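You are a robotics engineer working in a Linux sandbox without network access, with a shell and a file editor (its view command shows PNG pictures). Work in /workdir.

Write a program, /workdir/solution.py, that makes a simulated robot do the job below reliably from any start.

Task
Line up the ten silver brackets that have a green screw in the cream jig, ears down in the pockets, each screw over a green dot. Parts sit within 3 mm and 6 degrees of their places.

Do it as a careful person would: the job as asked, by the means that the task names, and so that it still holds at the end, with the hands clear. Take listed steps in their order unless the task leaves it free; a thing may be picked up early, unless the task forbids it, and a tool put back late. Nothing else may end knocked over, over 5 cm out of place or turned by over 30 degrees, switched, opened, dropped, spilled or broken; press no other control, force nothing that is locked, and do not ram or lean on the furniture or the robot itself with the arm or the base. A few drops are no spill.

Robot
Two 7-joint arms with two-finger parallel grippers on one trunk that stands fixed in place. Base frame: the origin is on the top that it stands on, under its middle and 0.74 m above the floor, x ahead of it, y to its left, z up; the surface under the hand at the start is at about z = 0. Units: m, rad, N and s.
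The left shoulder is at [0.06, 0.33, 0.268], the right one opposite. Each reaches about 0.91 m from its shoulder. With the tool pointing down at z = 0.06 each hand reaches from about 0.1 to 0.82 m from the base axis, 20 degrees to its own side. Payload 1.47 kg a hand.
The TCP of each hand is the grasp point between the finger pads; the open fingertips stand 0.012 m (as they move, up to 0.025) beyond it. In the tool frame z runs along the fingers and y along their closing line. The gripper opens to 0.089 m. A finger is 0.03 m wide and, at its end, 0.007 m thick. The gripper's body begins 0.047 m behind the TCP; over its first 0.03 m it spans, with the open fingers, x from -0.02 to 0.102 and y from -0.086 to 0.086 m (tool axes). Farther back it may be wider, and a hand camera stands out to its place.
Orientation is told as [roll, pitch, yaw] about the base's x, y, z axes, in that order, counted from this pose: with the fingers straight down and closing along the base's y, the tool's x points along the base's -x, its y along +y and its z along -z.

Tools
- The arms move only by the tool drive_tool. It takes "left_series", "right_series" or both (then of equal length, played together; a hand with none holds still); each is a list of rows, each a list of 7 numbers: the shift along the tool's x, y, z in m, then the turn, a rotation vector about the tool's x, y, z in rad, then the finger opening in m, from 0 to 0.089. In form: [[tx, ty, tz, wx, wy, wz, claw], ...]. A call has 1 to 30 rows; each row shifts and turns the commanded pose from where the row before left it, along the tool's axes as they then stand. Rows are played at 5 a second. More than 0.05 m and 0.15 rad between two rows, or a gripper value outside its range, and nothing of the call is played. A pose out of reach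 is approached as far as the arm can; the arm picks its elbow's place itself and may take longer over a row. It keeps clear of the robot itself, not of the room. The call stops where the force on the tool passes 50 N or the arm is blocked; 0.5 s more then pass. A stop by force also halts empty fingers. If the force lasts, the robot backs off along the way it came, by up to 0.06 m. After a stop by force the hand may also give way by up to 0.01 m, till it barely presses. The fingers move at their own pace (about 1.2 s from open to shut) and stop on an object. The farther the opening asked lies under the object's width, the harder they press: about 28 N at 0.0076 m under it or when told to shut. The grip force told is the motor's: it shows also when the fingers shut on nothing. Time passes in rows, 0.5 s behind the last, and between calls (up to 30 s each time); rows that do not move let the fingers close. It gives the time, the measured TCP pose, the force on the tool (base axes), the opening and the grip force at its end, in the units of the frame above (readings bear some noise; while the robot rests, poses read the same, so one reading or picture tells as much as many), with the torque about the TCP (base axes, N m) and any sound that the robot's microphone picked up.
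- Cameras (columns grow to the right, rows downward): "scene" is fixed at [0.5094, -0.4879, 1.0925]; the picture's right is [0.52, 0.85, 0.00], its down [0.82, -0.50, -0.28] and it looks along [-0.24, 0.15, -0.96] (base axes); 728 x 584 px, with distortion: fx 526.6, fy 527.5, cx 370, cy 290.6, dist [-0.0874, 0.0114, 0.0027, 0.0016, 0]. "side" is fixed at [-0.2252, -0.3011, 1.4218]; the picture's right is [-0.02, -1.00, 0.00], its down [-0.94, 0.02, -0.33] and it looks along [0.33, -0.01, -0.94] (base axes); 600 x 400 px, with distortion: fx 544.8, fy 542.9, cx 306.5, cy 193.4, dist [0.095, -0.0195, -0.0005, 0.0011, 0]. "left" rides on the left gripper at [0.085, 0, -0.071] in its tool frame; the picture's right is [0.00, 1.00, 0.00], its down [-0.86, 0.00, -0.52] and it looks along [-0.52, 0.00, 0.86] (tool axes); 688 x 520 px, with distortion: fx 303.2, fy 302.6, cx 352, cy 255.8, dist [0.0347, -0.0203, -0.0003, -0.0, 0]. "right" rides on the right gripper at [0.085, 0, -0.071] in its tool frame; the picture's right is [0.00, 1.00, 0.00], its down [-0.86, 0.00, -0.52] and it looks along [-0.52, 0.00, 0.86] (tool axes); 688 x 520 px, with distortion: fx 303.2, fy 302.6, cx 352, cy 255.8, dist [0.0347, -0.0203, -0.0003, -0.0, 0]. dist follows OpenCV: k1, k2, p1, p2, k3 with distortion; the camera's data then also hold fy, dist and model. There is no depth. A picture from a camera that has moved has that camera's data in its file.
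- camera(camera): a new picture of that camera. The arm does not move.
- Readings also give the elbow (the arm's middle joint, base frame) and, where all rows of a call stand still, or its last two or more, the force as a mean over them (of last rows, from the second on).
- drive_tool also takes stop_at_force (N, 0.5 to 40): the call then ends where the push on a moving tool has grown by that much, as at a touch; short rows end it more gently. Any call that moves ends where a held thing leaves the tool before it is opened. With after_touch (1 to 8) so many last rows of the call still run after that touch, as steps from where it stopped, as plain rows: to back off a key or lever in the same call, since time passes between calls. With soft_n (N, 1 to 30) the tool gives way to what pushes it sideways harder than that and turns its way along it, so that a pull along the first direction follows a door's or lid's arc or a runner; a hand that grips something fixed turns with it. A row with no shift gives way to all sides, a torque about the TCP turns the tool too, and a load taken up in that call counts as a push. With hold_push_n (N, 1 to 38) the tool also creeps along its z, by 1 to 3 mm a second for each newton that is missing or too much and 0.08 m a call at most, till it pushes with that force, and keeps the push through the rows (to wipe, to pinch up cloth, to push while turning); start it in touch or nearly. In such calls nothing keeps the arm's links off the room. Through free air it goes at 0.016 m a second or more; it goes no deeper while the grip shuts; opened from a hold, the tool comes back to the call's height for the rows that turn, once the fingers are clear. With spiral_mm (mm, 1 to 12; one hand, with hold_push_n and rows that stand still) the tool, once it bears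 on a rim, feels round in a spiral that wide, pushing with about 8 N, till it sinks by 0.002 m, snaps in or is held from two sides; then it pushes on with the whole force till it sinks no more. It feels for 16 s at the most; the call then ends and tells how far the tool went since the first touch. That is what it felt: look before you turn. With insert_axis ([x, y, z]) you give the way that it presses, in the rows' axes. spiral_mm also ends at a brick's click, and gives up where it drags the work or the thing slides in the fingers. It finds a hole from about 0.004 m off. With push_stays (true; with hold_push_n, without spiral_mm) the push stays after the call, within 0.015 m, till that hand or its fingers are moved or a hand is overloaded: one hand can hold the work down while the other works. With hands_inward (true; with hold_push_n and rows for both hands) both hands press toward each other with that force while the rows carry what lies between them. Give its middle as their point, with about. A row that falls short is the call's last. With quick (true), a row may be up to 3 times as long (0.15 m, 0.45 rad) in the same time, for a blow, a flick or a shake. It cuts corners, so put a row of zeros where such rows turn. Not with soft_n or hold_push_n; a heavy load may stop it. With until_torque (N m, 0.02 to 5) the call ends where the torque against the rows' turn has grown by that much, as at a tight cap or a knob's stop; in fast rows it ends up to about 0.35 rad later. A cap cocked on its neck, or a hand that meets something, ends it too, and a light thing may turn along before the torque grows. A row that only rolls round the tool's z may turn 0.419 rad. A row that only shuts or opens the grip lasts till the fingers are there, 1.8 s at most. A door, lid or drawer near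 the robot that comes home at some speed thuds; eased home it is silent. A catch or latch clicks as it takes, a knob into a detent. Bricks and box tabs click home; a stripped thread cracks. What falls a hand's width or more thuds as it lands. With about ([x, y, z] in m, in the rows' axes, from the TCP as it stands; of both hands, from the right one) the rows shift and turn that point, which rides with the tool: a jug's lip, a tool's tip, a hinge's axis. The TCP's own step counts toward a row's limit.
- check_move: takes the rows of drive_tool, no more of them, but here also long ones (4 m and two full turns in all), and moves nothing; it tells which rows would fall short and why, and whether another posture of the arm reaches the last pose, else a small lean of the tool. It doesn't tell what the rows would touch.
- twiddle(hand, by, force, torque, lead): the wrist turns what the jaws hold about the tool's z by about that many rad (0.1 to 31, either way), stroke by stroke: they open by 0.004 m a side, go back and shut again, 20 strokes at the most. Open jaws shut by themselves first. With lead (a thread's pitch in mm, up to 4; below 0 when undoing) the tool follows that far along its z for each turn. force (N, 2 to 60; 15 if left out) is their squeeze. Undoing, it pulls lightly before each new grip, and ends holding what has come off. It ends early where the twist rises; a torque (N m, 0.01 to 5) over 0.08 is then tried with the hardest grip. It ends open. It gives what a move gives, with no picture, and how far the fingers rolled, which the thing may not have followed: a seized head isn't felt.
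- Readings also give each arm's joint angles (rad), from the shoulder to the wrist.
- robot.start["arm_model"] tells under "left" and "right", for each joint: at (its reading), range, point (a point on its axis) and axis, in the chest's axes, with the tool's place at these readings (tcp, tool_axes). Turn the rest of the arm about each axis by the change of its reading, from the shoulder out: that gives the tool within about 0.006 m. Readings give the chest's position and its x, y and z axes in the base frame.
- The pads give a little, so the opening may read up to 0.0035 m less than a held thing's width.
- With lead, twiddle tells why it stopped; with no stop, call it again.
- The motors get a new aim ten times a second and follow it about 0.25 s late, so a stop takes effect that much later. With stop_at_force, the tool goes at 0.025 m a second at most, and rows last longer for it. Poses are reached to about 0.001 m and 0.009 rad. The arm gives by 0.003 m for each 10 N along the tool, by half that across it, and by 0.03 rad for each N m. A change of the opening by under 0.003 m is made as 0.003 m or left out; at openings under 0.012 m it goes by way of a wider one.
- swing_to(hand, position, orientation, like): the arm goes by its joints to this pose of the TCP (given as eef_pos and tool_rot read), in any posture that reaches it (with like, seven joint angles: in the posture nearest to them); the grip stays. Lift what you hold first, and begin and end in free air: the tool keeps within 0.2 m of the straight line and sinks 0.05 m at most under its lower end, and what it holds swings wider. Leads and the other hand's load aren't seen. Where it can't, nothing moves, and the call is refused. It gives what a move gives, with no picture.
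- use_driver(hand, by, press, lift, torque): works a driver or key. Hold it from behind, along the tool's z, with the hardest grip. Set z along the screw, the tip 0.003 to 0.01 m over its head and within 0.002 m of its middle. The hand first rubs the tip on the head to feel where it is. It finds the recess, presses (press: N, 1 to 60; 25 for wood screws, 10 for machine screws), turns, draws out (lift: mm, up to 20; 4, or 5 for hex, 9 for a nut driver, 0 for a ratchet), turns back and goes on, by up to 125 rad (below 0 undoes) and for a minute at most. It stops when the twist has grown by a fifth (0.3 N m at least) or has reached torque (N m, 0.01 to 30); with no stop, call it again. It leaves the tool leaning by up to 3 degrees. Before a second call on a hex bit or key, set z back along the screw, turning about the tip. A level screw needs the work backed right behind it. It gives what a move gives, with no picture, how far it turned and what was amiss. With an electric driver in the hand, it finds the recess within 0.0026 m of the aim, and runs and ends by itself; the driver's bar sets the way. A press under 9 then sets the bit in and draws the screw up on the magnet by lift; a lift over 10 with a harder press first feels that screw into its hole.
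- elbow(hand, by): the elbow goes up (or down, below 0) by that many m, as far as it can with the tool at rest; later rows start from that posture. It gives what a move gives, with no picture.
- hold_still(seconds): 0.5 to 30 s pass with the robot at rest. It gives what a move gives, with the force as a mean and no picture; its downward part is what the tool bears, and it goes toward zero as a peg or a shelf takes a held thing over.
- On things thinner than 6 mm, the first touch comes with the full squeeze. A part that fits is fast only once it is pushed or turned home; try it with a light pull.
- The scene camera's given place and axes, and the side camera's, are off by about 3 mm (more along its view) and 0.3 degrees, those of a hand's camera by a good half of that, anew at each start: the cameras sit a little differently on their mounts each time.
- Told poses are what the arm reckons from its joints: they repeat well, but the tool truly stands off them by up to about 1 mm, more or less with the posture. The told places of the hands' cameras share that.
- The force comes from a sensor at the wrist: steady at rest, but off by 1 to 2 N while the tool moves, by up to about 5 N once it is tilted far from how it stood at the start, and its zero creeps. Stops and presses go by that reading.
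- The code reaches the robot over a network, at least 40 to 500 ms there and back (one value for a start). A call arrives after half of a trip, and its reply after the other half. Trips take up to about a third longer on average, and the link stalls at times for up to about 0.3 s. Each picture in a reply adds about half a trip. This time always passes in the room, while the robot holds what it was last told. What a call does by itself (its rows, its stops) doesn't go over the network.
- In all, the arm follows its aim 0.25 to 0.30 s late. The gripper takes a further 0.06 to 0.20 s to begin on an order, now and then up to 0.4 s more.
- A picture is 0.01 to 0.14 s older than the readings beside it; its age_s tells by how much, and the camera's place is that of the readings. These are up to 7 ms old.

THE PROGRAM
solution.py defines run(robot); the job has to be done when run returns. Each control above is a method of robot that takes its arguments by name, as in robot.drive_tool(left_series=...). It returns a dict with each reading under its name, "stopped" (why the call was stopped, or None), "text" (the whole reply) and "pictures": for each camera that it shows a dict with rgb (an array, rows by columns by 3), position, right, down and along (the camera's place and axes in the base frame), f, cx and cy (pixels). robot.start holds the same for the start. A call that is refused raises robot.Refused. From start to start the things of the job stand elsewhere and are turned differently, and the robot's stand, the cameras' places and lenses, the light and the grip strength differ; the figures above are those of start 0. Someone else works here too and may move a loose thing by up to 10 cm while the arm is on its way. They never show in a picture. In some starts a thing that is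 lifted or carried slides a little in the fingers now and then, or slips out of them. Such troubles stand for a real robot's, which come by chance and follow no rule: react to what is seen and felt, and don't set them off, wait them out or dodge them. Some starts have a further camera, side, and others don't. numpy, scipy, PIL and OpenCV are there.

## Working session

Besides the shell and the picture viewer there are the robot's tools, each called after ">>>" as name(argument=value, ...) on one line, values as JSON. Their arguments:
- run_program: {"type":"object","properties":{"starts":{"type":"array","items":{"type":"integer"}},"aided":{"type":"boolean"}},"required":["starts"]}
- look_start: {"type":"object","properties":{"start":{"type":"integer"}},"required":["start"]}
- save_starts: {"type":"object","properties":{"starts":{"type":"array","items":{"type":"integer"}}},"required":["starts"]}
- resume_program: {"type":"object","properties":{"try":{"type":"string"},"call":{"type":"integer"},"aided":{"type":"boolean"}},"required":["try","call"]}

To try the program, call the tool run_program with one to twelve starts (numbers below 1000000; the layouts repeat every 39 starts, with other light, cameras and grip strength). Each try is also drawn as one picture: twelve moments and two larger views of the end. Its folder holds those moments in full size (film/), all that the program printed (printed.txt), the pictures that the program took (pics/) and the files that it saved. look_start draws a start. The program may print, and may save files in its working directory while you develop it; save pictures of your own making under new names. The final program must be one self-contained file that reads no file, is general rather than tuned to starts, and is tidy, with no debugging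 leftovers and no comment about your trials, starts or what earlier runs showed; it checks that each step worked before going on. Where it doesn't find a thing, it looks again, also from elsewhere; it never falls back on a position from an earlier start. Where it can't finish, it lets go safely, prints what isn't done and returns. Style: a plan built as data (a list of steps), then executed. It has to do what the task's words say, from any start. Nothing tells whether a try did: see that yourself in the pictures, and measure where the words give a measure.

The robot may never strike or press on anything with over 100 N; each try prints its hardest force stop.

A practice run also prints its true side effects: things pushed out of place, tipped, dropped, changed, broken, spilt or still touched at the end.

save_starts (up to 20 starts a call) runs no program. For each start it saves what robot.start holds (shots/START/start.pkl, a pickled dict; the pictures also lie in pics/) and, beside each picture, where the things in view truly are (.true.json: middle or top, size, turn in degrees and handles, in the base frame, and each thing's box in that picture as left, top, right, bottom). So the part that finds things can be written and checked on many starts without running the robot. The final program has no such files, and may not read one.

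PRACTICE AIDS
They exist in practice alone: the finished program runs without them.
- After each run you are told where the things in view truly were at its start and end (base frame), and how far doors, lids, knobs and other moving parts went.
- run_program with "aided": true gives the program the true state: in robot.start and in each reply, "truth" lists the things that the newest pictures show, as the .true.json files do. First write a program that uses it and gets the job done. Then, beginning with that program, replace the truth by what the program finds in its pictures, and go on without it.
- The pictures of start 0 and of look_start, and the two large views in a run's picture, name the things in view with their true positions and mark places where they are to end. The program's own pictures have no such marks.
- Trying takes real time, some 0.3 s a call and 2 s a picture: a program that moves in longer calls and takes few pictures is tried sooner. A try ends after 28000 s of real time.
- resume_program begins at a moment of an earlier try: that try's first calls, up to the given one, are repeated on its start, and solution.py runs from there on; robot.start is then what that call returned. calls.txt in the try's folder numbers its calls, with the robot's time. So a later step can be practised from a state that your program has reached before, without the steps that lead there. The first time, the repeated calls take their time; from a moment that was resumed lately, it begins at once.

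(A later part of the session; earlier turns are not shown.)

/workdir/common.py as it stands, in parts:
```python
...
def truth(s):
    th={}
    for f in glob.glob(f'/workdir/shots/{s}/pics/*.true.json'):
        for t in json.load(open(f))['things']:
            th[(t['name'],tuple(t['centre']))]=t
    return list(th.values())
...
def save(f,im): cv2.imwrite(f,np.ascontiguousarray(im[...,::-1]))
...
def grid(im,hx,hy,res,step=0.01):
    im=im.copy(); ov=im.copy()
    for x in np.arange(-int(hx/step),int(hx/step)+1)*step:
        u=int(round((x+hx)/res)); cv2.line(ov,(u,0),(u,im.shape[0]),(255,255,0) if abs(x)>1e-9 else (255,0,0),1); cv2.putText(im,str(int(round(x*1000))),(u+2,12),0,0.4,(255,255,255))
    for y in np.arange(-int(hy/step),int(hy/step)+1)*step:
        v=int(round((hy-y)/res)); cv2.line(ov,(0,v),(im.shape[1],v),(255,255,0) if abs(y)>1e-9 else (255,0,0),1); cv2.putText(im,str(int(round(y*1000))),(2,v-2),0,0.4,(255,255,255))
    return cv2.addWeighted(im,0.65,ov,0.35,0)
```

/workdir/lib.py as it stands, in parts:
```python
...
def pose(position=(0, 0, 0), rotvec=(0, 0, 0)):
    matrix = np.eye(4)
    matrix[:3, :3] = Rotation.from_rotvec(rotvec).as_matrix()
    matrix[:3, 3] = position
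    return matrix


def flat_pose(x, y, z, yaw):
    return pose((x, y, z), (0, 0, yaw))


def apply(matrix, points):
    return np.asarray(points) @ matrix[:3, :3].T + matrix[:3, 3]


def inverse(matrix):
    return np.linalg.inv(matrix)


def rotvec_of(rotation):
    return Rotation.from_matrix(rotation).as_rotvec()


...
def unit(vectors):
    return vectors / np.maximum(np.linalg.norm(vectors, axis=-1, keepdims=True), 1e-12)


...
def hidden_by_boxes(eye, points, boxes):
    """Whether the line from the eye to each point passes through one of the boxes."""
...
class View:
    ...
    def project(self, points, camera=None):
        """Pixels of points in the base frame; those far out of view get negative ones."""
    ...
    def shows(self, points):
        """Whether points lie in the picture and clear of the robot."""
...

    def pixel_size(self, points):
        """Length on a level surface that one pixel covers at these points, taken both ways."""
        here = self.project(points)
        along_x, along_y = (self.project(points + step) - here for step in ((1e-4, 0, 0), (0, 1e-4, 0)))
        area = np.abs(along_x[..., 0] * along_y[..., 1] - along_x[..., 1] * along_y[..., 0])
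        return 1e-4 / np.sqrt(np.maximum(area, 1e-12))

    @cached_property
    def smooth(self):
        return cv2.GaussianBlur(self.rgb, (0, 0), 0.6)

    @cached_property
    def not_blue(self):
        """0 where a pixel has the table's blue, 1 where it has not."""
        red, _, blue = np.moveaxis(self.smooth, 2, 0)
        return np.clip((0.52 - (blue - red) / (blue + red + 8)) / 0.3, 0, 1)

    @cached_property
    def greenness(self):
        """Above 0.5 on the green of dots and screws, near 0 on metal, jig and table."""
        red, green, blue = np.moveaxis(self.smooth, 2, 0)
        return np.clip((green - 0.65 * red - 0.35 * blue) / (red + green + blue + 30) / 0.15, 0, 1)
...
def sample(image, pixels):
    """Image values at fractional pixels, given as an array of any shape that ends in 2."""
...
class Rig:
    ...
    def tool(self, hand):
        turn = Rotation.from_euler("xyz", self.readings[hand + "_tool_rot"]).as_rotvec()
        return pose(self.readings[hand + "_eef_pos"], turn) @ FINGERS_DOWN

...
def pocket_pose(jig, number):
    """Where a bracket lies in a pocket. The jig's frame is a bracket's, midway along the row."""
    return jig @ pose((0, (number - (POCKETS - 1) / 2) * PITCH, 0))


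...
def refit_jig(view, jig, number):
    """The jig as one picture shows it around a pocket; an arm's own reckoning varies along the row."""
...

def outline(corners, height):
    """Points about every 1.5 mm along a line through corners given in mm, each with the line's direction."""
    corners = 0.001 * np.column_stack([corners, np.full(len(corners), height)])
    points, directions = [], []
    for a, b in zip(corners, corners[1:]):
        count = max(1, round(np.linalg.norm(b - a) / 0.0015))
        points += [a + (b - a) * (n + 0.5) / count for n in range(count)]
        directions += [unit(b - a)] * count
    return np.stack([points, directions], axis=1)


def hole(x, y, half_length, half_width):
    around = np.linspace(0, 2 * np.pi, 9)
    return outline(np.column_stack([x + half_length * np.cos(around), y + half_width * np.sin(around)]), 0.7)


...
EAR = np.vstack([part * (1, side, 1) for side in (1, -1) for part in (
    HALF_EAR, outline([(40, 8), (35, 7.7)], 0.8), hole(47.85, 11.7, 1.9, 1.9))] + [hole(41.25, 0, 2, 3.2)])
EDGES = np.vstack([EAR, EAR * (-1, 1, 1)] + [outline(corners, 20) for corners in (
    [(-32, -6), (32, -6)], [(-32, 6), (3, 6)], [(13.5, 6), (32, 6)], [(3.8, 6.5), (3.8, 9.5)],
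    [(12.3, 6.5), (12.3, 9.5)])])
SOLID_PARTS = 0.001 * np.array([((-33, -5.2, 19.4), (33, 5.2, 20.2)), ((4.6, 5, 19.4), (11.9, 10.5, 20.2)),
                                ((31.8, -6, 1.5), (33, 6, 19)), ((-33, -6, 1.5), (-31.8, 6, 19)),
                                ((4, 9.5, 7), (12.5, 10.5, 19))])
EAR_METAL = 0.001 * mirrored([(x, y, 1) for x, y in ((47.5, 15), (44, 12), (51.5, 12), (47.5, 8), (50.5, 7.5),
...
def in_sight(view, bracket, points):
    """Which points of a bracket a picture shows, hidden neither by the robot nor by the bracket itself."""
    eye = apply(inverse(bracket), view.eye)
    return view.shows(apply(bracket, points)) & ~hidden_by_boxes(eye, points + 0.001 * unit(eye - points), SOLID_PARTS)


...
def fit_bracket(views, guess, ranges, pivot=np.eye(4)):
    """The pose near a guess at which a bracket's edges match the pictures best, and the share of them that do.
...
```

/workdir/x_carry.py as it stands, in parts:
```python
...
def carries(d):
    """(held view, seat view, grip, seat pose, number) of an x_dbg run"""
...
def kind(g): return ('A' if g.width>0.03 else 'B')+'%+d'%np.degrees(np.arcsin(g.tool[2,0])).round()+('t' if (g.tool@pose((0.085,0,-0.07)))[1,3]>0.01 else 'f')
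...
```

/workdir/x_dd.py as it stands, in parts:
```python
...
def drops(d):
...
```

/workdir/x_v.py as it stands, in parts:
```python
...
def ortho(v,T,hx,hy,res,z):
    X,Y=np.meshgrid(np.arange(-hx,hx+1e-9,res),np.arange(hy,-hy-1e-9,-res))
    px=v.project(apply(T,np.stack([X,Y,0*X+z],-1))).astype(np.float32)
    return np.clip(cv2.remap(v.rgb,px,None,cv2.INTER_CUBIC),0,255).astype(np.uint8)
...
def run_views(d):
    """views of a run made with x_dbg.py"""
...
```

```bash
cd /workdir
cp lib.py /tmp/lib_old.py; python3 - <<'E'
def sub(f,a,b):
    s=open(f).read(); assert s.count(a)==1,(f,a); open(f,'w').write(s.replace(a,b))
f='/workdir/src/i_bracket.py'
sub(f,'''def outline(corners, height):
    """Points about every 1.5 mm along a line through corners given in mm, each with the line's direction."""
    corners = 0.001 * np.column_stack([corners, np.full(len(corners), height)])
''','''def outline(corners, heights):
    """Points about every 1.5 mm along a line through corners given in mm, each with the line's direction."""
    corners = 0.001 * np.column_stack([corners, np.full(len(corners), heights)])
''')
sub(f,'''hole(47.85, 11.7, 1.9, 1.9))] + [hole(41.25, 0, 2, 3.2)])''','''hole(47.85, 11.7, 1.9, 1.9), outline([(32.5, 6)] * 2, (3, 18)))]
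    + [hole(41.25, 0, 2, 3.2)])''')
sub(f,'''                                ((4, 9.5, 7), (12.5, 10.5, 19))])''','''                                ((33, -6.5, 0.3), (38.5, 6.5, 0.7)), ((-38.5, -6.5, 0.3), (-33, 6.5, 0.7)),
                                ((44, -9, 0.3), (50, 9, 0.7)), ((-50, -9, 0.3), (-44, 9, 0.7)),
                                ((4, 9.5, 7), (12.5, 10.5, 19))])''')
sub(f,'''    """Which points of a bracket a picture shows, hidden neither by the robot nor by the bracket itself."""
    eye = apply(inverse(bracket), view.eye)
    return view.shows(apply(bracket, points)) & ~hidden_by_boxes(eye, points + 0.001 * unit(eye - points), SOLID_PARTS)
''','''    """Which points of a bracket a picture shows, hidden neither by the robot, the bracket itself nor glare."""
    eye, placed = apply(inverse(bracket), view.eye), apply(bracket, points)
    return (view.shows(placed) & (sample(view.glare, view.project(placed)) < 0.5)
            & ~hidden_by_boxes(eye, points + 0.001 * unit(eye - points), SOLID_PARTS))
''')
sub('/workdir/src/d_view.py','''    @cached_property
    def edge_tensor''','''    @cached_property
    def glare(self):
        """1 inside patches that are burnt out to white."""
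        return ndimage.minimum_filter(self.smooth.min(axis=2) > 240, 5).astype(np.float32)

    @cached_property
    def edge_tensor''')
E
./build.sh; cat > x_cmp.py <<'E'
from x_carry import *
import collections,sys,importlib.util
sp=importlib.util.spec_from_file_location('old','/tmp/lib_old.py'); old=importlib.util.module_from_spec(sp); sys.modules['old']=old; sp.loader.exec_module(old)
import lib
from common import truth
out=collections.defaultdict(list)
for s in (1,2,3,4,5,8):
    for v,v2,grip,seat,n,i in carries(f'012_start{s}'):
        pads = grip.tool @ pose((0, 0, 0.012)); g=v.tool @ inverse(grip.tool)
        for nm,m in (('old',old),('new',lib)):
            h1,s1=m.fit_bracket([v],g,(0.008,0.0005,0.01,0,0.3,0),pads); sl=inverse(pads)@grip.tool@inverse(v.tool)@h1@pads
            out['held'+kind(grip)[0]+nm].append((s1,sl[0,3]*1000,sl[2,3]*1000,np.degrees(rotvec_of(sl[:3,:3]))[1]))
            f,s2=m.fit_bracket([v2],seat,(0.003,0.003,0.002,0,0,0.03)); out['seat'+nm].append((s2,*(inverse(seat)@f)[:3,3]*1000))
    vs,_,_=run_views(f'012_start{s}'); B=[flat_pose(*t['centre'][:2],0,np.radians(t['yaw'])) for t in truth(s) if 'zinc' in t['name']]
    for v in vs[:14]:
        for b in B:
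            if v.shows(apply(b,EDGES[:,0])).all() and v.pixel_size(b[:3,3])<0.0026:
                for nm,m in (('old',old),('new',lib)):
                    f,s2=m.fit_bracket([v],b,(0.004,0.004,0.002,0,0,0.06)); out[('far' if v.pixel_size(b[:3,3])>0.001 else 'near')+nm].append((s2,*(inverse(b)@f)[:3,3]*1000))
for k in sorted(out):
    r=np.array(out[k]); print(k,len(r),'support',np.percentile(r[:,0],[0,5,50,100]),'mean',r[:,1:].mean(0),'sd',r[:,1:].std(0))
E
python3 x_cmp.py
```

```text
farnew 135 support [0.51 0.61 0.72 0.89] mean [-0.23  0.02  5.15] sd [4.06 3.32 2.8 ]
farold 135 support [0.49 0.6  0.72 0.91] mean [-0.23  0.06  5.29] sd [4.06 3.79 2.98]
heldAnew 57 support [0.63 0.67 0.76 0.88] mean [-0.35  1.16 -1.4 ] sd [0.66 1.13 2.79]
heldAold 57 support [0.62 0.69 0.79 0.91] mean [-0.13  0.97 -1.92] sd [0.72 1.2  2.78]
heldBnew 3 support [0.67 0.69 0.8  0.83] mean [-0.16  1.5  -1.83] sd [0.8  0.88 4.2 ]
heldBold 3 support [0.68 0.69 0.84 0.89] mean [-0.22  1.59 -1.52] sd [0.85 0.98 4.07]
nearnew 36 support [0.67 0.75 0.9  0.97] mean [-0.41 -0.02  0.91] sd [0.99 0.65 1.06]
nearold 36 support [0.68 0.76 0.91 0.99] mean [-0.44 -0.04  0.93] sd [1.03 0.65 1.09]
seatnew 60 support [0.6  0.66 0.84 0.93] mean [0.26 0.16 0.34] sd [0.48 0.49 0.48]
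seatold 60 support [0.62 0.7  0.88 0.98] mean [0.25 0.16 0.21] sd [0.47 0.58 0.41]
```

```bash
cd /workdir && python3 - <<'E'
from x_dd import *
e=drops('013_start11')[2]; v=e['views'][1]; jig=refit_jig(v,refit_jig(v,e['jig'],9),9); seat=pocket_pose(jig,8)
ims=[grid(ortho(v,seat,0.08,0.09,0.00025,z),0.08,0.09,0.00025) for z in (0.008,)]
e=drops('013_start13')[2]; v=e['views'][1]; jig=refit_jig(v,refit_jig(v,e['jig'],7),7); seat=pocket_pose(jig,7)
ims+=[grid(ortho(v,seat,0.08,0.09,0.00025,z),0.08,0.09,0.00025) for z in (0.008,)]
save('t.png',np.hstack(ims))
E
```

```text
(no output)
```

View /workdir/t.png

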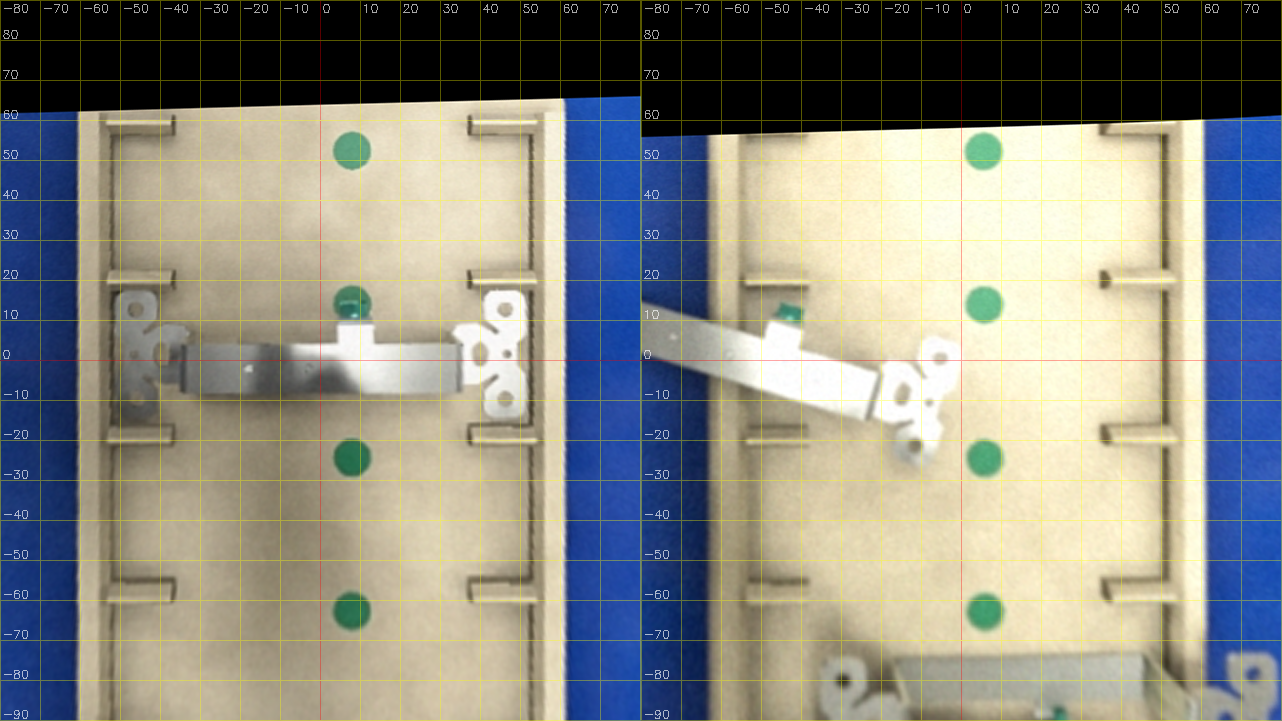

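```bash
cd /workdir && ls && wc -l src/* && cat build.sh && cat src/a_head.py src/b_kin.py src/c_body.py
```

```text
build.sh
carve.py
common.py
edge_rec.npy
feas.py
hull.pkl
kin0.py
lay.py
lib.py
nulls.py
pics
probe_an.py
runs
shots
showhull.py
solution.py
src
start0
t.png
v
x_c2.py
x_carry.py
x_ch.py
x_choose.py
x_cmp.py
x_dbg.py
x_dd.py
x_det.py
x_drop.py
x_e2.py
x_e3.py
x_e4.py
x_exp.py
x_log.py
x_m1.py
x_m2.py
x_probe.py
x_r2.py
x_r3.py
x_r4.py
x_r5.py
x_r6.py
x_room.py
x_run1.py
x_s1.py
x_shape.py
x_t.py
x_tab.py
x_v.py
xlib.py
   29 src/a_head.py
  167 src/b_kin.py
   91 src/c_body.py
  135 src/d_view.py
   75 src/e_room.py
  140 src/f_paths.py
   88 src/g_rig.py
  111 src/h_jig.py
  171 src/i_bracket.py
   98 src/m_mover.py
  122 src/n_grips.py
  320 src/p_job.py
   39 src/x_plan.py
 1586 total
#!/bin/bash
cd /workdir; cat src/[a-y]_*.py > lib.py
if [ -n "$1" ]; then cat lib.py $1 > solution.py; else cp lib.py solution.py; fi
python3 -c "import ast;ast.parse(open('solution.py').read())"
"""Line up the ten screw-bearing brackets in the cream jig.

The program surveys the table with its cameras, calibrates each hand camera on
the jig's green dots, and then carries one bracket after another into a pocket.
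All motion is planned against a model of the arms, the mast, the walls and the
standing leaflets. Lengths are in m, angles in rad, poses are 4 x 4 matrices.
"""
from contextlib import suppress
from dataclasses import dataclass, field
from functools import cached_property

import cv2
import numpy as np
from scipy import ndimage
from scipy.optimize import least_squares
from scipy.spatial.transform import Rotation

HANDS = ("left", "right")
OTHER = {"left": "right", "right": "left"}


class StepFailed(Exception):
    """A step did not work; the message says what was seen or felt."""


class NoWay(StepFailed):
    """An arm found no clear path."""


# ---------------------------------------------------------------- geometry

def pose(position=(0, 0, 0), rotvec=(0, 0, 0)):
    matrix = np.eye(4)
    matrix[:3, :3] = Rotation.from_rotvec(rotvec).as_matrix()
    matrix[:3, 3] = position
    return matrix


def flat_pose(x, y, z, yaw):
    return pose((x, y, z), (0, 0, yaw))


def apply(matrix, points):
    return np.asarray(points) @ matrix[:3, :3].T + matrix[:3, 3]


def inverse(matrix):
    return np.linalg.inv(matrix)


def rotvec_of(rotation):
    return Rotation.from_matrix(rotation).as_rotvec()


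def yaw_of(matrix):
    return np.arctan2(matrix[1, 0], matrix[0, 0])


def raised(matrix, height):
    return pose((0, 0, height)) @ matrix


def gap(a, b):
    """Distance and angle between two poses."""
    return np.linalg.norm(a[:3, 3] - b[:3, 3]), np.linalg.norm(rotvec_of(a[:3, :3].T @ b[:3, :3]))


def blend(a, b, share):
    turn = rotvec_of(a[:3, :3].T @ b[:3, :3])
    result = a @ pose(rotvec=share * turn)
    result[:3, 3] = a[:3, 3] + share * (b[:3, 3] - a[:3, 3])
    return result


def unit(vectors):
    return vectors / np.maximum(np.linalg.norm(vectors, axis=-1, keepdims=True), 1e-12)


# -------------------------------------------------------------- kinematics

FINGERS_DOWN = np.diag([-1.0, 1.0, -1.0, 1.0])
MIRROR = np.diag([1.0, -1.0, 1.0, 1.0])  # the left arm is the right arm's mirror image
RIGHT_SHOULDER = np.array([0.06, -0.33, 0.268])
UPPER_ARM, ELBOW_IN, ELBOW_OUT, FOREARM, WRIST, HAND_LENGTH = 0.293, 0.0525, 0.0775, 0.3425, 0.076, 0.2467
LINKS = ((0, 0, 0), (-1, 0, 0), (1, 0, UPPER_ARM), (1, ELBOW_IN, 0), (1, ELBOW_OUT, FOREARM),
         (1, 0, 0), (-1, WRIST, HAND_LENGTH))  # quarter turns about x, shift along x, shift along z
JOINT_MIN = np.array([-3.054, -2.024, -3.054, -0.052, -3.054, -1.658, -3.054])
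JOINT_MAX = np.array([3.054, 2.059, 3.054, 3.159, 3.054, 3.106, 3.054])
QUARTER_X = np.array([[1.0, 0, 0], [0, 0, -1], [0, 1, 0]])


def turns_about_z(angles):
    matrices = np.zeros((len(angles), 3, 3))
    matrices[:, 0, 0] = matrices[:, 1, 1] = np.cos(angles)
    matrices[:, 1, 0] = np.sin(angles)
    matrices[:, 0, 1] = -np.sin(angles)
    matrices[:, 2, 2] = 1
    return matrices


def link_frames(hand, postures):
    """Frames of the seven links for each posture; the last one is the tool's."""
    angles = np.array(postures, float, ndmin=2)
    angles[:, 3] = np.pi - angles[:, 3]
    frame = pose(RIGHT_SHOULDER) if hand == "right" else MIRROR @ pose(RIGHT_SHOULDER)
    frames = np.empty((len(angles), 7, 4, 4))
    for joint, (quarters, along_x, along_z) in enumerate(LINKS):
        twist = np.linalg.matrix_power(QUARTER_X, quarters % 4)
        step = np.zeros((len(angles), 4, 4))
        step[:, :3, :3] = twist @ turns_about_z(angles[:, joint])
        step[:, :3, 3] = twist @ (along_x, 0, along_z)
        step[:, 3, 3] = 1
        frame = frames[:, joint] = frame @ step
    if hand == "left":
        frames[:, 6] = frames[:, 6] @ MIRROR
    return frames


def tool_pose(hand, posture):
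    return link_frames(hand, posture)[0, 6]


def within_limits(postures, margin):
    return ((postures > JOINT_MIN + margin) & (postures < JOINT_MAX - margin)).all(axis=-1)


def postures_for(hand, tool, samples=240, margin=0.1):
    """All postures that put the tool at a pose, sampled over the last joint."""
    if hand == "left":
        tool = MIRROR @ tool @ MIRROR
    q7 = np.linspace(JOINT_MIN[6], JOINT_MAX[6], samples)
    wrist_axes = tool[:3, :3] @ turns_about_z(-q7) @ QUARTER_X
    reach = tool[:3, 3] - HAND_LENGTH * tool[:3, 2] - WRIST * wrist_axes[:, :, 0] - RIGHT_SHOULDER
    a = ELBOW_IN * ELBOW_OUT - UPPER_ARM * FOREARM
    b = ELBOW_IN * FOREARM + UPPER_ARM * ELBOW_OUT
    squares = ELBOW_IN ** 2 + UPPER_ARM ** 2 + ELBOW_OUT ** 2 + FOREARM ** 2
    stretch = ((reach ** 2).sum(axis=1) - squares) / (2 * np.hypot(a, b))
    bend = np.arctan2(b, a) - np.arccos(np.clip(stretch, -1, 1))
    cos, sin, zero = np.cos(bend), np.sin(bend), np.zeros(samples)
    line = unit(np.stack([ELBOW_IN + ELBOW_OUT * cos + FOREARM * sin, zero,
                          UPPER_ARM + ELBOW_OUT * sin - FOREARM * cos], axis=1))
    forearm = np.stack([sin, zero, -cos], axis=1)
    along = (forearm * line).sum(axis=1)
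    aside = unit(forearm - along[:, None] * line)
    local = np.stack([line, aside, np.cross(line, aside)], axis=1)

    # The arm swivels about the shoulder-wrist line till the forearm is square to joint 6.
    reach = unit(reach)
    lean = (reach * wrist_axes[:, :, 2]).sum(axis=1)
    first = unit(wrist_axes[:, :, 2] - lean[:, None] * reach)
    swivel_cos = -along * lean / np.sqrt(np.maximum((1 - along ** 2) * (1 - lean ** 2), 1e-12))
    swivel_sin = np.sqrt(np.clip(1 - swivel_cos ** 2, 0, 1))
    solvable = (np.abs(stretch) < 0.995) & (np.abs(swivel_cos) < 1)
    found = []
    for side in (1, -1):
        out = swivel_cos[:, None] * first + side * swivel_sin[:, None] * np.cross(reach, first)
        upper = np.stack([reach, out, np.cross(reach, out)], axis=2) @ local
        rest = np.swapaxes(upper @ QUARTER_X @ turns_about_z(bend) @ QUARTER_X, 1, 2) @ wrist_axes
        q5, q6 = np.arctan2(rest[:, 0, 2], -rest[:, 1, 2]), np.arctan2(rest[:, 2, 0], rest[:, 2, 1])
        for flip in (1, -1):
            q1 = np.arctan2(flip * upper[:, 1, 2], flip * upper[:, 0, 2])
            q2 = flip * np.arccos(np.clip(upper[:, 2, 2], -1, 1))
            q3 = np.arctan2(flip * upper[:, 2, 1], -flip * upper[:, 2, 0])
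            found.append(np.stack([q1, q2, q3, np.pi - bend, q5, q6, q7], axis=1)[solvable])
    found = np.vstack(found)
    return found[within_limits(found, margin)]


def step_toward(hand, postures, tool):
    """One least-motion step of each posture toward a tool pose, and the error before it."""
    frames = link_frames(hand, postures)
    now = frames[:, 6]
    signs = np.array([1, 1, 1, -1, 1, 1, 1]) * (1 if hand == "right" else -1)
    axes = frames[:, :, :3, 2] * signs[:, None]
    jacobian = np.concatenate([np.cross(axes, now[:, None, :3, 3] - frames[:, :, :3, 3]), axes], axis=2)
    error = np.hstack([tool[..., :3, 3] - now[:, :3, 3],
                       rotvec_of(tool[..., :3, :3] @ np.swapaxes(now[:, :3, :3], 1, 2))])
    normal = np.swapaxes(jacobian, 1, 2) @ jacobian + 1e-5 * np.eye(6)
    change = (jacobian @ np.linalg.solve(normal, error[:, :, None]))[:, :, 0]
    return postures + change, np.abs(error).max(axis=1)


def follow(hand, postures, start, end, jerkiest):
    """Postures that the arm passes when it is driven along a line, and which ones get there."""
    distance, angle = gap(start, end)
    count = 1 + int(max(distance / 0.012, angle / 0.08))
    postures = np.array(postures, float, ndmin=2)
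    track = [postures]
    for share in list(np.arange(1, count + 1) / count) + [1, 1]:
        postures, error = step_toward(hand, postures, blend(start, end, share))
        track.append(postures)
    track = np.stack(track, axis=1)
    smooth = np.abs(np.diff(track, axis=1)).max(axis=(1, 2)) < jerkiest
    return track, smooth & (error < 1e-3) & within_limits(track[:, 1:], 0.03).all(axis=1)


# ------------------------------------------------------ shapes of the robot

def both_sides(*spheres):
    return [(x, side * y, z, radius) for x, y, z, radius in spheres for side in (1, -1)]


LINK_SPHERES = (  # x, y, z, radius in each link's frame
    [(0, 0, -0.08, 0.055), (0, 0, -0.04, 0.055), (0, 0, 0, 0.058), (0, 0.04, 0, 0.058)],
    [(0, 0, 0.068, 0.058), (0, -0.055, 0.075, 0.055), (0, -0.105, 0.065, 0.058),
     (0, -0.105, 0.01, 0.055), (0, -0.15, 0, 0.05), (0, -0.195, 0, 0.048)],
    [(0.005, 0.005, -0.06, 0.048), (0.03, 0.02, -0.025, 0.05), (0.0525, 0.025, 0, 0.052),
     (0.0525, -0.02, 0, 0.052)],
    [(0, 0, 0.068, 0.054), (0.04, -0.042, 0.07, 0.05), (0.075, -0.082, 0.06, 0.052),
     (0.0775, -0.085, 0.005, 0.052), (0.0775, -0.13, 0, 0.05), (0.0775, -0.175, 0, 0.05)],
    [(0, 0.005, -0.14, 0.047), (0, 0.04, -0.1, 0.04), (0, 0.06, -0.055, 0.04), (0, 0.055, 0, 0.045)],
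    [(0, 0, 0.015, 0.05), (0.04, 0.005, 0.005, 0.052), (0.076, 0, 0, 0.048), (0.076, 0.04, 0, 0.046),
     (0.076, 0.08, 0, 0.046)],
    [(0.091, 0, -0.081, 0.022), (0.062, 0, -0.102, 0.012), (0.003, 0, -0.066, 0.028)]
    + both_sides((0, 0.042, -0.165, 0.016), (0, 0.018, -0.125, 0.042), (0, 0.025, -0.09, 0.036),
                 (0.003, 0.033, -0.066, 0.028), (-0.04, 0.01, -0.087, 0.02), (-0.04, 0.01, -0.108, 0.02)),
)
FINGER_SPHERES = both_sides(  # with the fingers wide open
    (0, 0.068, -0.065, 0.02), (0, 0.058, -0.042, 0.018), (0.007, 0.05, -0.02, 0.011), (-0.007, 0.05, -0.02, 0.011),
    (0.009, 0.048, 0.004, 0.009), (-0.009, 0.048, 0.004, 0.009))
SPHERES = np.array([sphere for link in LINK_SPHERES for sphere in link] + FINGER_SPHERES)
RADII = SPHERES[:, 3]
SPHERE_LINK = np.array([n for n, link in enumerate(LINK_SPHERES) for _ in link] + [6] * len(FINGER_SPHERES))
IS_FINGER = np.arange(len(SPHERES)) >= len(SPHERES) - len(FINGER_SPHERES)
WIDE_OPEN = 0.089
FINGER_HALF_WIDTH = 0.015
MAST_SPHERES = np.array(
    [(0, 0, z, 0.052) for z in (0.01, 0.04, 0.065)]
    + both_sides(*[(x, 0.012, 0.098, 0.024) for x in np.arange(-0.11, 0.06, 0.0275)])
    + [(0.016 - 0.22 * z, 0, z, 0.03) for z in np.arange(0.13, 0.76, 0.035)]
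    + [(-0.11, 0, 0.82, 0.1)])
BASE_SPHERES = np.array(both_sides(
    (0.06, 0.33, 0, 0.066), (0, 0.33, 0.03, 0.04), *[(0.06, 0.33, z, 0.055) for z in np.arange(0.03, 0.16, 0.03)]))
BRACKET_SPHERES = np.array(both_sides((0.046, 0.009, 0.004, 0.009), (-0.046, 0.009, 0.004, 0.009)))


def tip_length(opening):
    """How far the fingertips stand beyond the TCP; the fingers swing forward as they shut."""
    return np.sqrt(0.055 ** 2 - (opening / 2 - 0.009) ** 2) - 0.03


def sphere_centres(frames, opening):
    local = SPHERES[:, :3].copy()
    local[IS_FINGER, 1] -= np.sign(local[IS_FINGER, 1]) * (WIDE_OPEN - opening) / 2
    local[IS_FINGER, 2] += tip_length(opening) - tip_length(WIDE_OPEN)
    frames = frames[:, SPHERE_LINK]
    return np.einsum("nsij,sj->nsi", frames[:, :, :3, :3], local) + frames[:, :, :3, 3]


def finger_boxes(opening):
    """Boxes in the tool's frame that hide things from the hand's own camera."""
    pad, tip = opening / 2, tip_length(opening)
    boxes = [((-0.03, -0.06, -0.1), (0.03, 0.06, -0.044))]
    for inner, outer, back, front, half in ((pad - 0.001, pad + 0.009, tip - 0.02, tip + 0.001, 0.016),
                                            (pad - 0.001, pad + 0.016, tip - 0.06, tip - 0.012, 0.017),
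                                            (pad, pad + 0.045, tip - 0.1, tip - 0.04, 0.016)):
        boxes += [((-half, inner, back), (half, outer, front)), ((-half, -outer, back), (half, -inner, front))]
    return np.array(boxes)


def hidden_by_boxes(eye, points, boxes):
    """Whether the line from the eye to each point passes through one of the boxes."""
    rays = points - eye
    rays = np.where(np.abs(rays) < 1e-9, 1e-9, rays)[:, None, None, :]
    shares = (boxes - eye) / rays
    enter, leave = shares.min(axis=2).max(axis=2), shares.max(axis=2).min(axis=2)
    return ((enter < leave) & (enter < 1) & (leave > 0)).any(axis=1)


def hidden_by_spheres(eye, rays, spheres):
    """Whether each unit ray from the eye meets one of the spheres."""
    distances = np.linalg.norm(spheres[:, :3] - eye, axis=1)
    reach = np.sqrt(np.maximum(distances ** 2 - spheres[:, 3] ** 2, 0))
    return (rays @ (spheres[:, :3] - eye).T > reach).any(axis=1)


def arm_spheres(hand, posture, opening=WIDE_OPEN):
    return np.column_stack([sphere_centres(link_frames(hand, posture), opening)[0], RADII])


def sphere_gaps(centres, radii, other_centres, other_radii):
    """Gaps between all spheres of one set and all of another, for each posture."""
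    squares = ((centres ** 2).sum(axis=-1)[..., :, None] + (other_centres ** 2).sum(axis=-1)[..., None, :]
               - 2 * centres @ np.swapaxes(other_centres, -1, -2))
    return np.sqrt(np.maximum(squares, 0)) - radii[:, None] - other_radii
```

```bash
cd /workdir && cat src/d_view.py src/e_room.py
```

```text
# ----------------------------------------------------------------- pictures

@dataclass
class View:
    """One picture with its camera; for a hand's camera also the hand's state."""
    rgb: np.ndarray
    camera: np.ndarray
    matrix: np.ndarray
    distortion: np.ndarray
    hand: str = None
    tool: np.ndarray = None
    opening: float = WIDE_OPEN
    covered: np.ndarray = None

    @classmethod
    def of(cls, picture):
        camera = pose(picture["position"])
        camera[:3, :3] = Rotation.from_matrix(
            np.array([picture["right"], picture["down"], picture["along"]]).T).as_matrix()
        matrix = np.array([[picture["f"], 0, picture["cx"]], [0, picture.get("fy", picture["f"]), picture["cy"]],
                           [0, 0, 1]])
        rgb = np.asarray(picture["rgb"], np.float32)
        return cls(rgb, camera, matrix, np.array(picture.get("dist", np.zeros(5)), float))

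    @property
    def eye(self):
        return self.camera[:3, 3]

    def project(self, points, camera=None):
        """Pixels of points in the base frame; those far out of view get negative ones."""
        local = apply(inverse(self.camera if camera is None else camera), points)
        depth = np.maximum(local[..., 2], 1e-6)
        x, y = local[..., 0] / depth, local[..., 1] / depth
        k1, k2, p1, p2, k3 = self.distortion
        r2 = x * x + y * y
        radial = 1 + r2 * (k1 + r2 * (k2 + r2 * k3))
        bent = np.stack([x * radial + 2 * p1 * x * y + p2 * (r2 + 2 * x * x),
                         y * radial + p1 * (r2 + 2 * y * y) + 2 * p2 * x * y], axis=-1)
        return np.where(r2[..., None] < 2.4, bent * np.diag(self.matrix)[:2] + self.matrix[:2, 2], -100.0)

    def rays(self, pixels):
        flat = cv2.undistortPoints(np.array(pixels, float).reshape(-1, 1, 2), self.matrix, self.distortion)[:, 0]
        return unit(np.column_stack([flat, np.ones(len(flat))]) @ self.camera[:3, :3].T)

    def on_plane(self, pixels, height):
        """Points at a given height that these pixels show."""
        rays = self.rays(pixels)
        return self.eye + rays * ((height - self.eye[2]) / np.minimum(rays[:, 2:], -1e-6))

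    def cover(self, spheres):
        """Mark the pixels in which the robot's arms and mast stand."""
        rows, columns = self.rgb.shape[:2]
        coarse = np.stack(np.meshgrid(np.arange(2, columns, 4), np.arange(2, rows, 4)), axis=-1)
        hidden = hidden_by_spheres(self.eye, self.rays(coarse), spheres).reshape(coarse.shape[:2])
        self.covered = cv2.resize(hidden.astype(np.float32), (columns, rows))

    def shows(self, points):
        """Whether points lie in the picture and clear of the robot."""
        pixels = self.project(points)
        rows, columns = self.rgb.shape[:2]
        shown = ((pixels >= 3) & (pixels < (columns - 4, rows - 4))).all(axis=-1) & (sample(self.covered, pixels) < 0.5)
        if self.hand:
            to_tool = inverse(self.tool)
            shown[shown] = ~hidden_by_boxes(apply(to_tool, self.eye), apply(to_tool, points[shown]),
                                            finger_boxes(self.opening))
        return shown

    def pixel_size(self, points):
        """Length on a level surface that one pixel covers at these points, taken both ways."""
        here = self.project(points)
        along_x, along_y = (self.project(points + step) - here for step in ((1e-4, 0, 0), (0, 1e-4, 0)))
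        area = np.abs(along_x[..., 0] * along_y[..., 1] - along_x[..., 1] * along_y[..., 0])
        return 1e-4 / np.sqrt(np.maximum(area, 1e-12))

    @cached_property
    def smooth(self):
        return cv2.GaussianBlur(self.rgb, (0, 0), 0.6)

    @cached_property
    def not_blue(self):
        """0 where a pixel has the table's blue, 1 where it has not."""
        red, _, blue = np.moveaxis(self.smooth, 2, 0)
        return np.clip((0.52 - (blue - red) / (blue + red + 8)) / 0.3, 0, 1)

    @cached_property
    def greenness(self):
        """Above 0.5 on the green of dots and screws, near 0 on metal, jig and table."""
        red, green, blue = np.moveaxis(self.smooth, 2, 0)
        return np.clip((green - 0.65 * red - 0.35 * blue) / (red + green + blue + 30) / 0.15, 0, 1)

    @cached_property
    def glare(self):
        """1 inside patches that are burnt out to white."""
        return ndimage.minimum_filter(self.smooth.min(axis=2) > 240, 5).astype(np.float32)

    @cached_property
    def edge_tensor(self):
        """Products of the colour gradients, relative to the brightness around. Warmth tells metal from the jig."""
        warmth = cv2.GaussianBlur(self.rgb[..., 0] - self.rgb[..., 2], (0, 0), 0.8)
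        layers = np.dstack([self.smooth, 5 * warmth])
        scale = 14 * (cv2.GaussianBlur(self.rgb.mean(axis=2), (0, 0), 2) + 15)[..., None]
        across, down = (cv2.Sobel(layers, cv2.CV_32F, *order) / scale for order in ((1, 0), (0, 1)))
        return np.dstack([(across * across).sum(axis=2), (across * down).sum(axis=2), (down * down).sum(axis=2)])

    def edge_strength(self, pixels, normals):
        """0 to 1 for how clear an edge with the given normal lies at each pixel."""
        xx, xy, yy = np.moveaxis(sample(self.edge_tensor, pixels), -1, 0)
        x, y = normals.T
        slope = np.sqrt(np.maximum((x * x - y * y) * (xx - yy) + 4 * x * y * xy, 0))
        return slope / (slope + 0.05)

    def nearest_edges(self, pixels, normals, reach):
        """Offset along each normal to the clearest edge within reach, and that edge's strength."""
        steps = np.arange(-reach - 1, reach + 1.1, 0.5)
        profiles = self.edge_strength(pixels + steps[:, None, None] * normals, normals)
        peaks, each = profiles[2:-2].argmax(axis=0) + 2, np.arange(len(pixels))
        before, top, after = (profiles[peaks + shift, each] for shift in (-2, 0, 2))
        shift = np.clip((after - before) / np.maximum(2 * (2 * top - before - after), 1e-6), -0.5, 0.5)
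        return steps[peaks] + shift, top * (top >= np.maximum(before, after))


def sample(image, pixels):
    """Image values at fractional pixels, given as an array of any shape that ends in 2."""
    count = pixels.size // 2
    padded = np.zeros((count // 1024 + 1, 1024, 2), np.float32)
    padded.reshape(-1, 2)[:count] = pixels.reshape(-1, 2)
    values = cv2.remap(image, padded, None, cv2.INTER_LINEAR, borderMode=cv2.BORDER_REPLICATE)
    return values.reshape(-1, *image.shape[2:])[:count].reshape(pixels.shape[:-1] + image.shape[2:])


def plane_grid(low, high, step, height):
    x, y = np.meshgrid(np.arange(low[0], high[0], step), np.arange(low[1], high[1], step), indexing="ij")
    return np.stack([x, y, np.full_like(x, height)], axis=-1)


# ----------------------------------------------------------------- the room

CELL = 0.005
LEAFLET_HEIGHT, LEAFLET_RUN, LEAFLET_DEPTH = 0.265, 0.135, 0.193  # a sloping sheet and the stand behind it
CLUTTER_HEIGHT = 0.028
REAR_LIMIT = -0.33


def without_specks(mask, width):
    size = 2 * round(width / CELL / 2) + 1
    return ndimage.maximum_filter(ndimage.minimum_filter(mask, size), size)


class Room:
    """A map of the blue table. Walls stand where it ends, and leaflets lean against the far one."""

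    def __init__(self):
        self.cells = plane_grid((-0.2, -1.2), (1.1, 1.2), CELL, 0)
        self.x, self.y = self.cells[:, 0, 0], self.cells[0, :, 1]
        self.weight = np.zeros(self.cells.shape[:2])
        self.blueness = np.zeros(self.cells.shape[:2])
        self.right, self.left, self.far = self.y[0], self.y[-1], self.x[-1]
        self.leaflets = np.zeros((0, 3))

    def add(self, view):
        """Blend a picture into the map; newer and closer pictures count for more."""
        shown = unit(view.eye - self.cells)[..., 2] > 0.45
        shown[shown] = view.shows(self.cells[shown])
        points = self.cells[shown]
        pixels = view.project(points)
        blue = (sample(view.not_blue, pixels) < 0.3) & (sample(view.smooth, pixels)[:, 2] > 30)
        weight = view.pixel_size(points) ** -2
        self.weight[shown] = 0.7 * self.weight[shown] + weight
        self.blueness[shown] += (blue - self.blueness[shown]) * weight / self.weight[shown]

    def find_walls_and_leaflets(self):
        table = (self.blueness > 0.5) & (self.x > 0.1)[:, None]
        rows = np.flatnonzero(table.sum(axis=1) * CELL > 0.06)
        columns = np.flatnonzero(table.sum(axis=0) * CELL > 0.06)
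        if len(rows) == 0 or len(columns) == 0:
            raise StepFailed("no picture shows the blue table")
        self.far, self.right = self.x[rows[-1]], self.y[columns[0]]
        past_left = self.weight[rows[0]:rows[-1], columns[-1] + 4:columns[-1] + 12] > 0
        self.left = self.y[columns[-1]] if past_left.size and past_left.mean() > 0.7 else self.y[-1]

        solid = self.blueness[:rows[-1] - 5] < 0.3
        solid[:, :columns[0] + 3] = False
        depth = np.cumprod(without_specks(solid, 0.13)[::-1], axis=0).sum(axis=0)
        fronts = np.maximum(self.x[len(solid) - 1] - CELL * depth, self.far - LEAFLET_DEPTH - 0.04)
        runs, count = ndimage.label(depth > 0)
        strips = [strip for run in range(1, count + 1) for strip in
                  np.array_split(np.flatnonzero(runs == run), 1 + int((runs == run).sum() * CELL / 0.11))]
        self.leaflets = np.array([(fronts[strip].min(), self.y[strip[0]] - CELL, self.y[strip[-1]] + CELL)
                                  for strip in strips]).reshape(-1, 3)

    def wall_distance(self, points):
        x, y = points[..., 0], points[..., 1]
        return np.minimum.reduce([self.far - x, y - self.right, self.left - y, x - REAR_LIMIT])

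    def leaflet_distance(self, points):
        """Signed distance to the wedges that rise from each leaflet's front edge."""
        front, right, left = self.leaflets.T
        x, y, z = (points[..., axis, None] for axis in range(3))
        over_slope = ((front - x) * LEAFLET_HEIGHT + z * LEAFLET_RUN) / np.hypot(LEAFLET_HEIGHT, LEAFLET_RUN)
        before = np.maximum(np.maximum(over_slope, z - LEAFLET_HEIGHT), front - x)
        beside = np.maximum(right - y, y - left)
        distances = np.where(beside > 0, np.hypot(np.maximum(before, 0), beside), before)
        return distances.min(axis=-1, initial=1.0)

    def clutter(self):
        """Points that fill the low things on the table which are bulkier than a bracket."""
        points = self.cells[without_specks((self.blueness < 0.5) & (self.weight > 0), 0.02)]
        return np.vstack([points + (0, 0, height) for height in (0.008, 0.02)])
```

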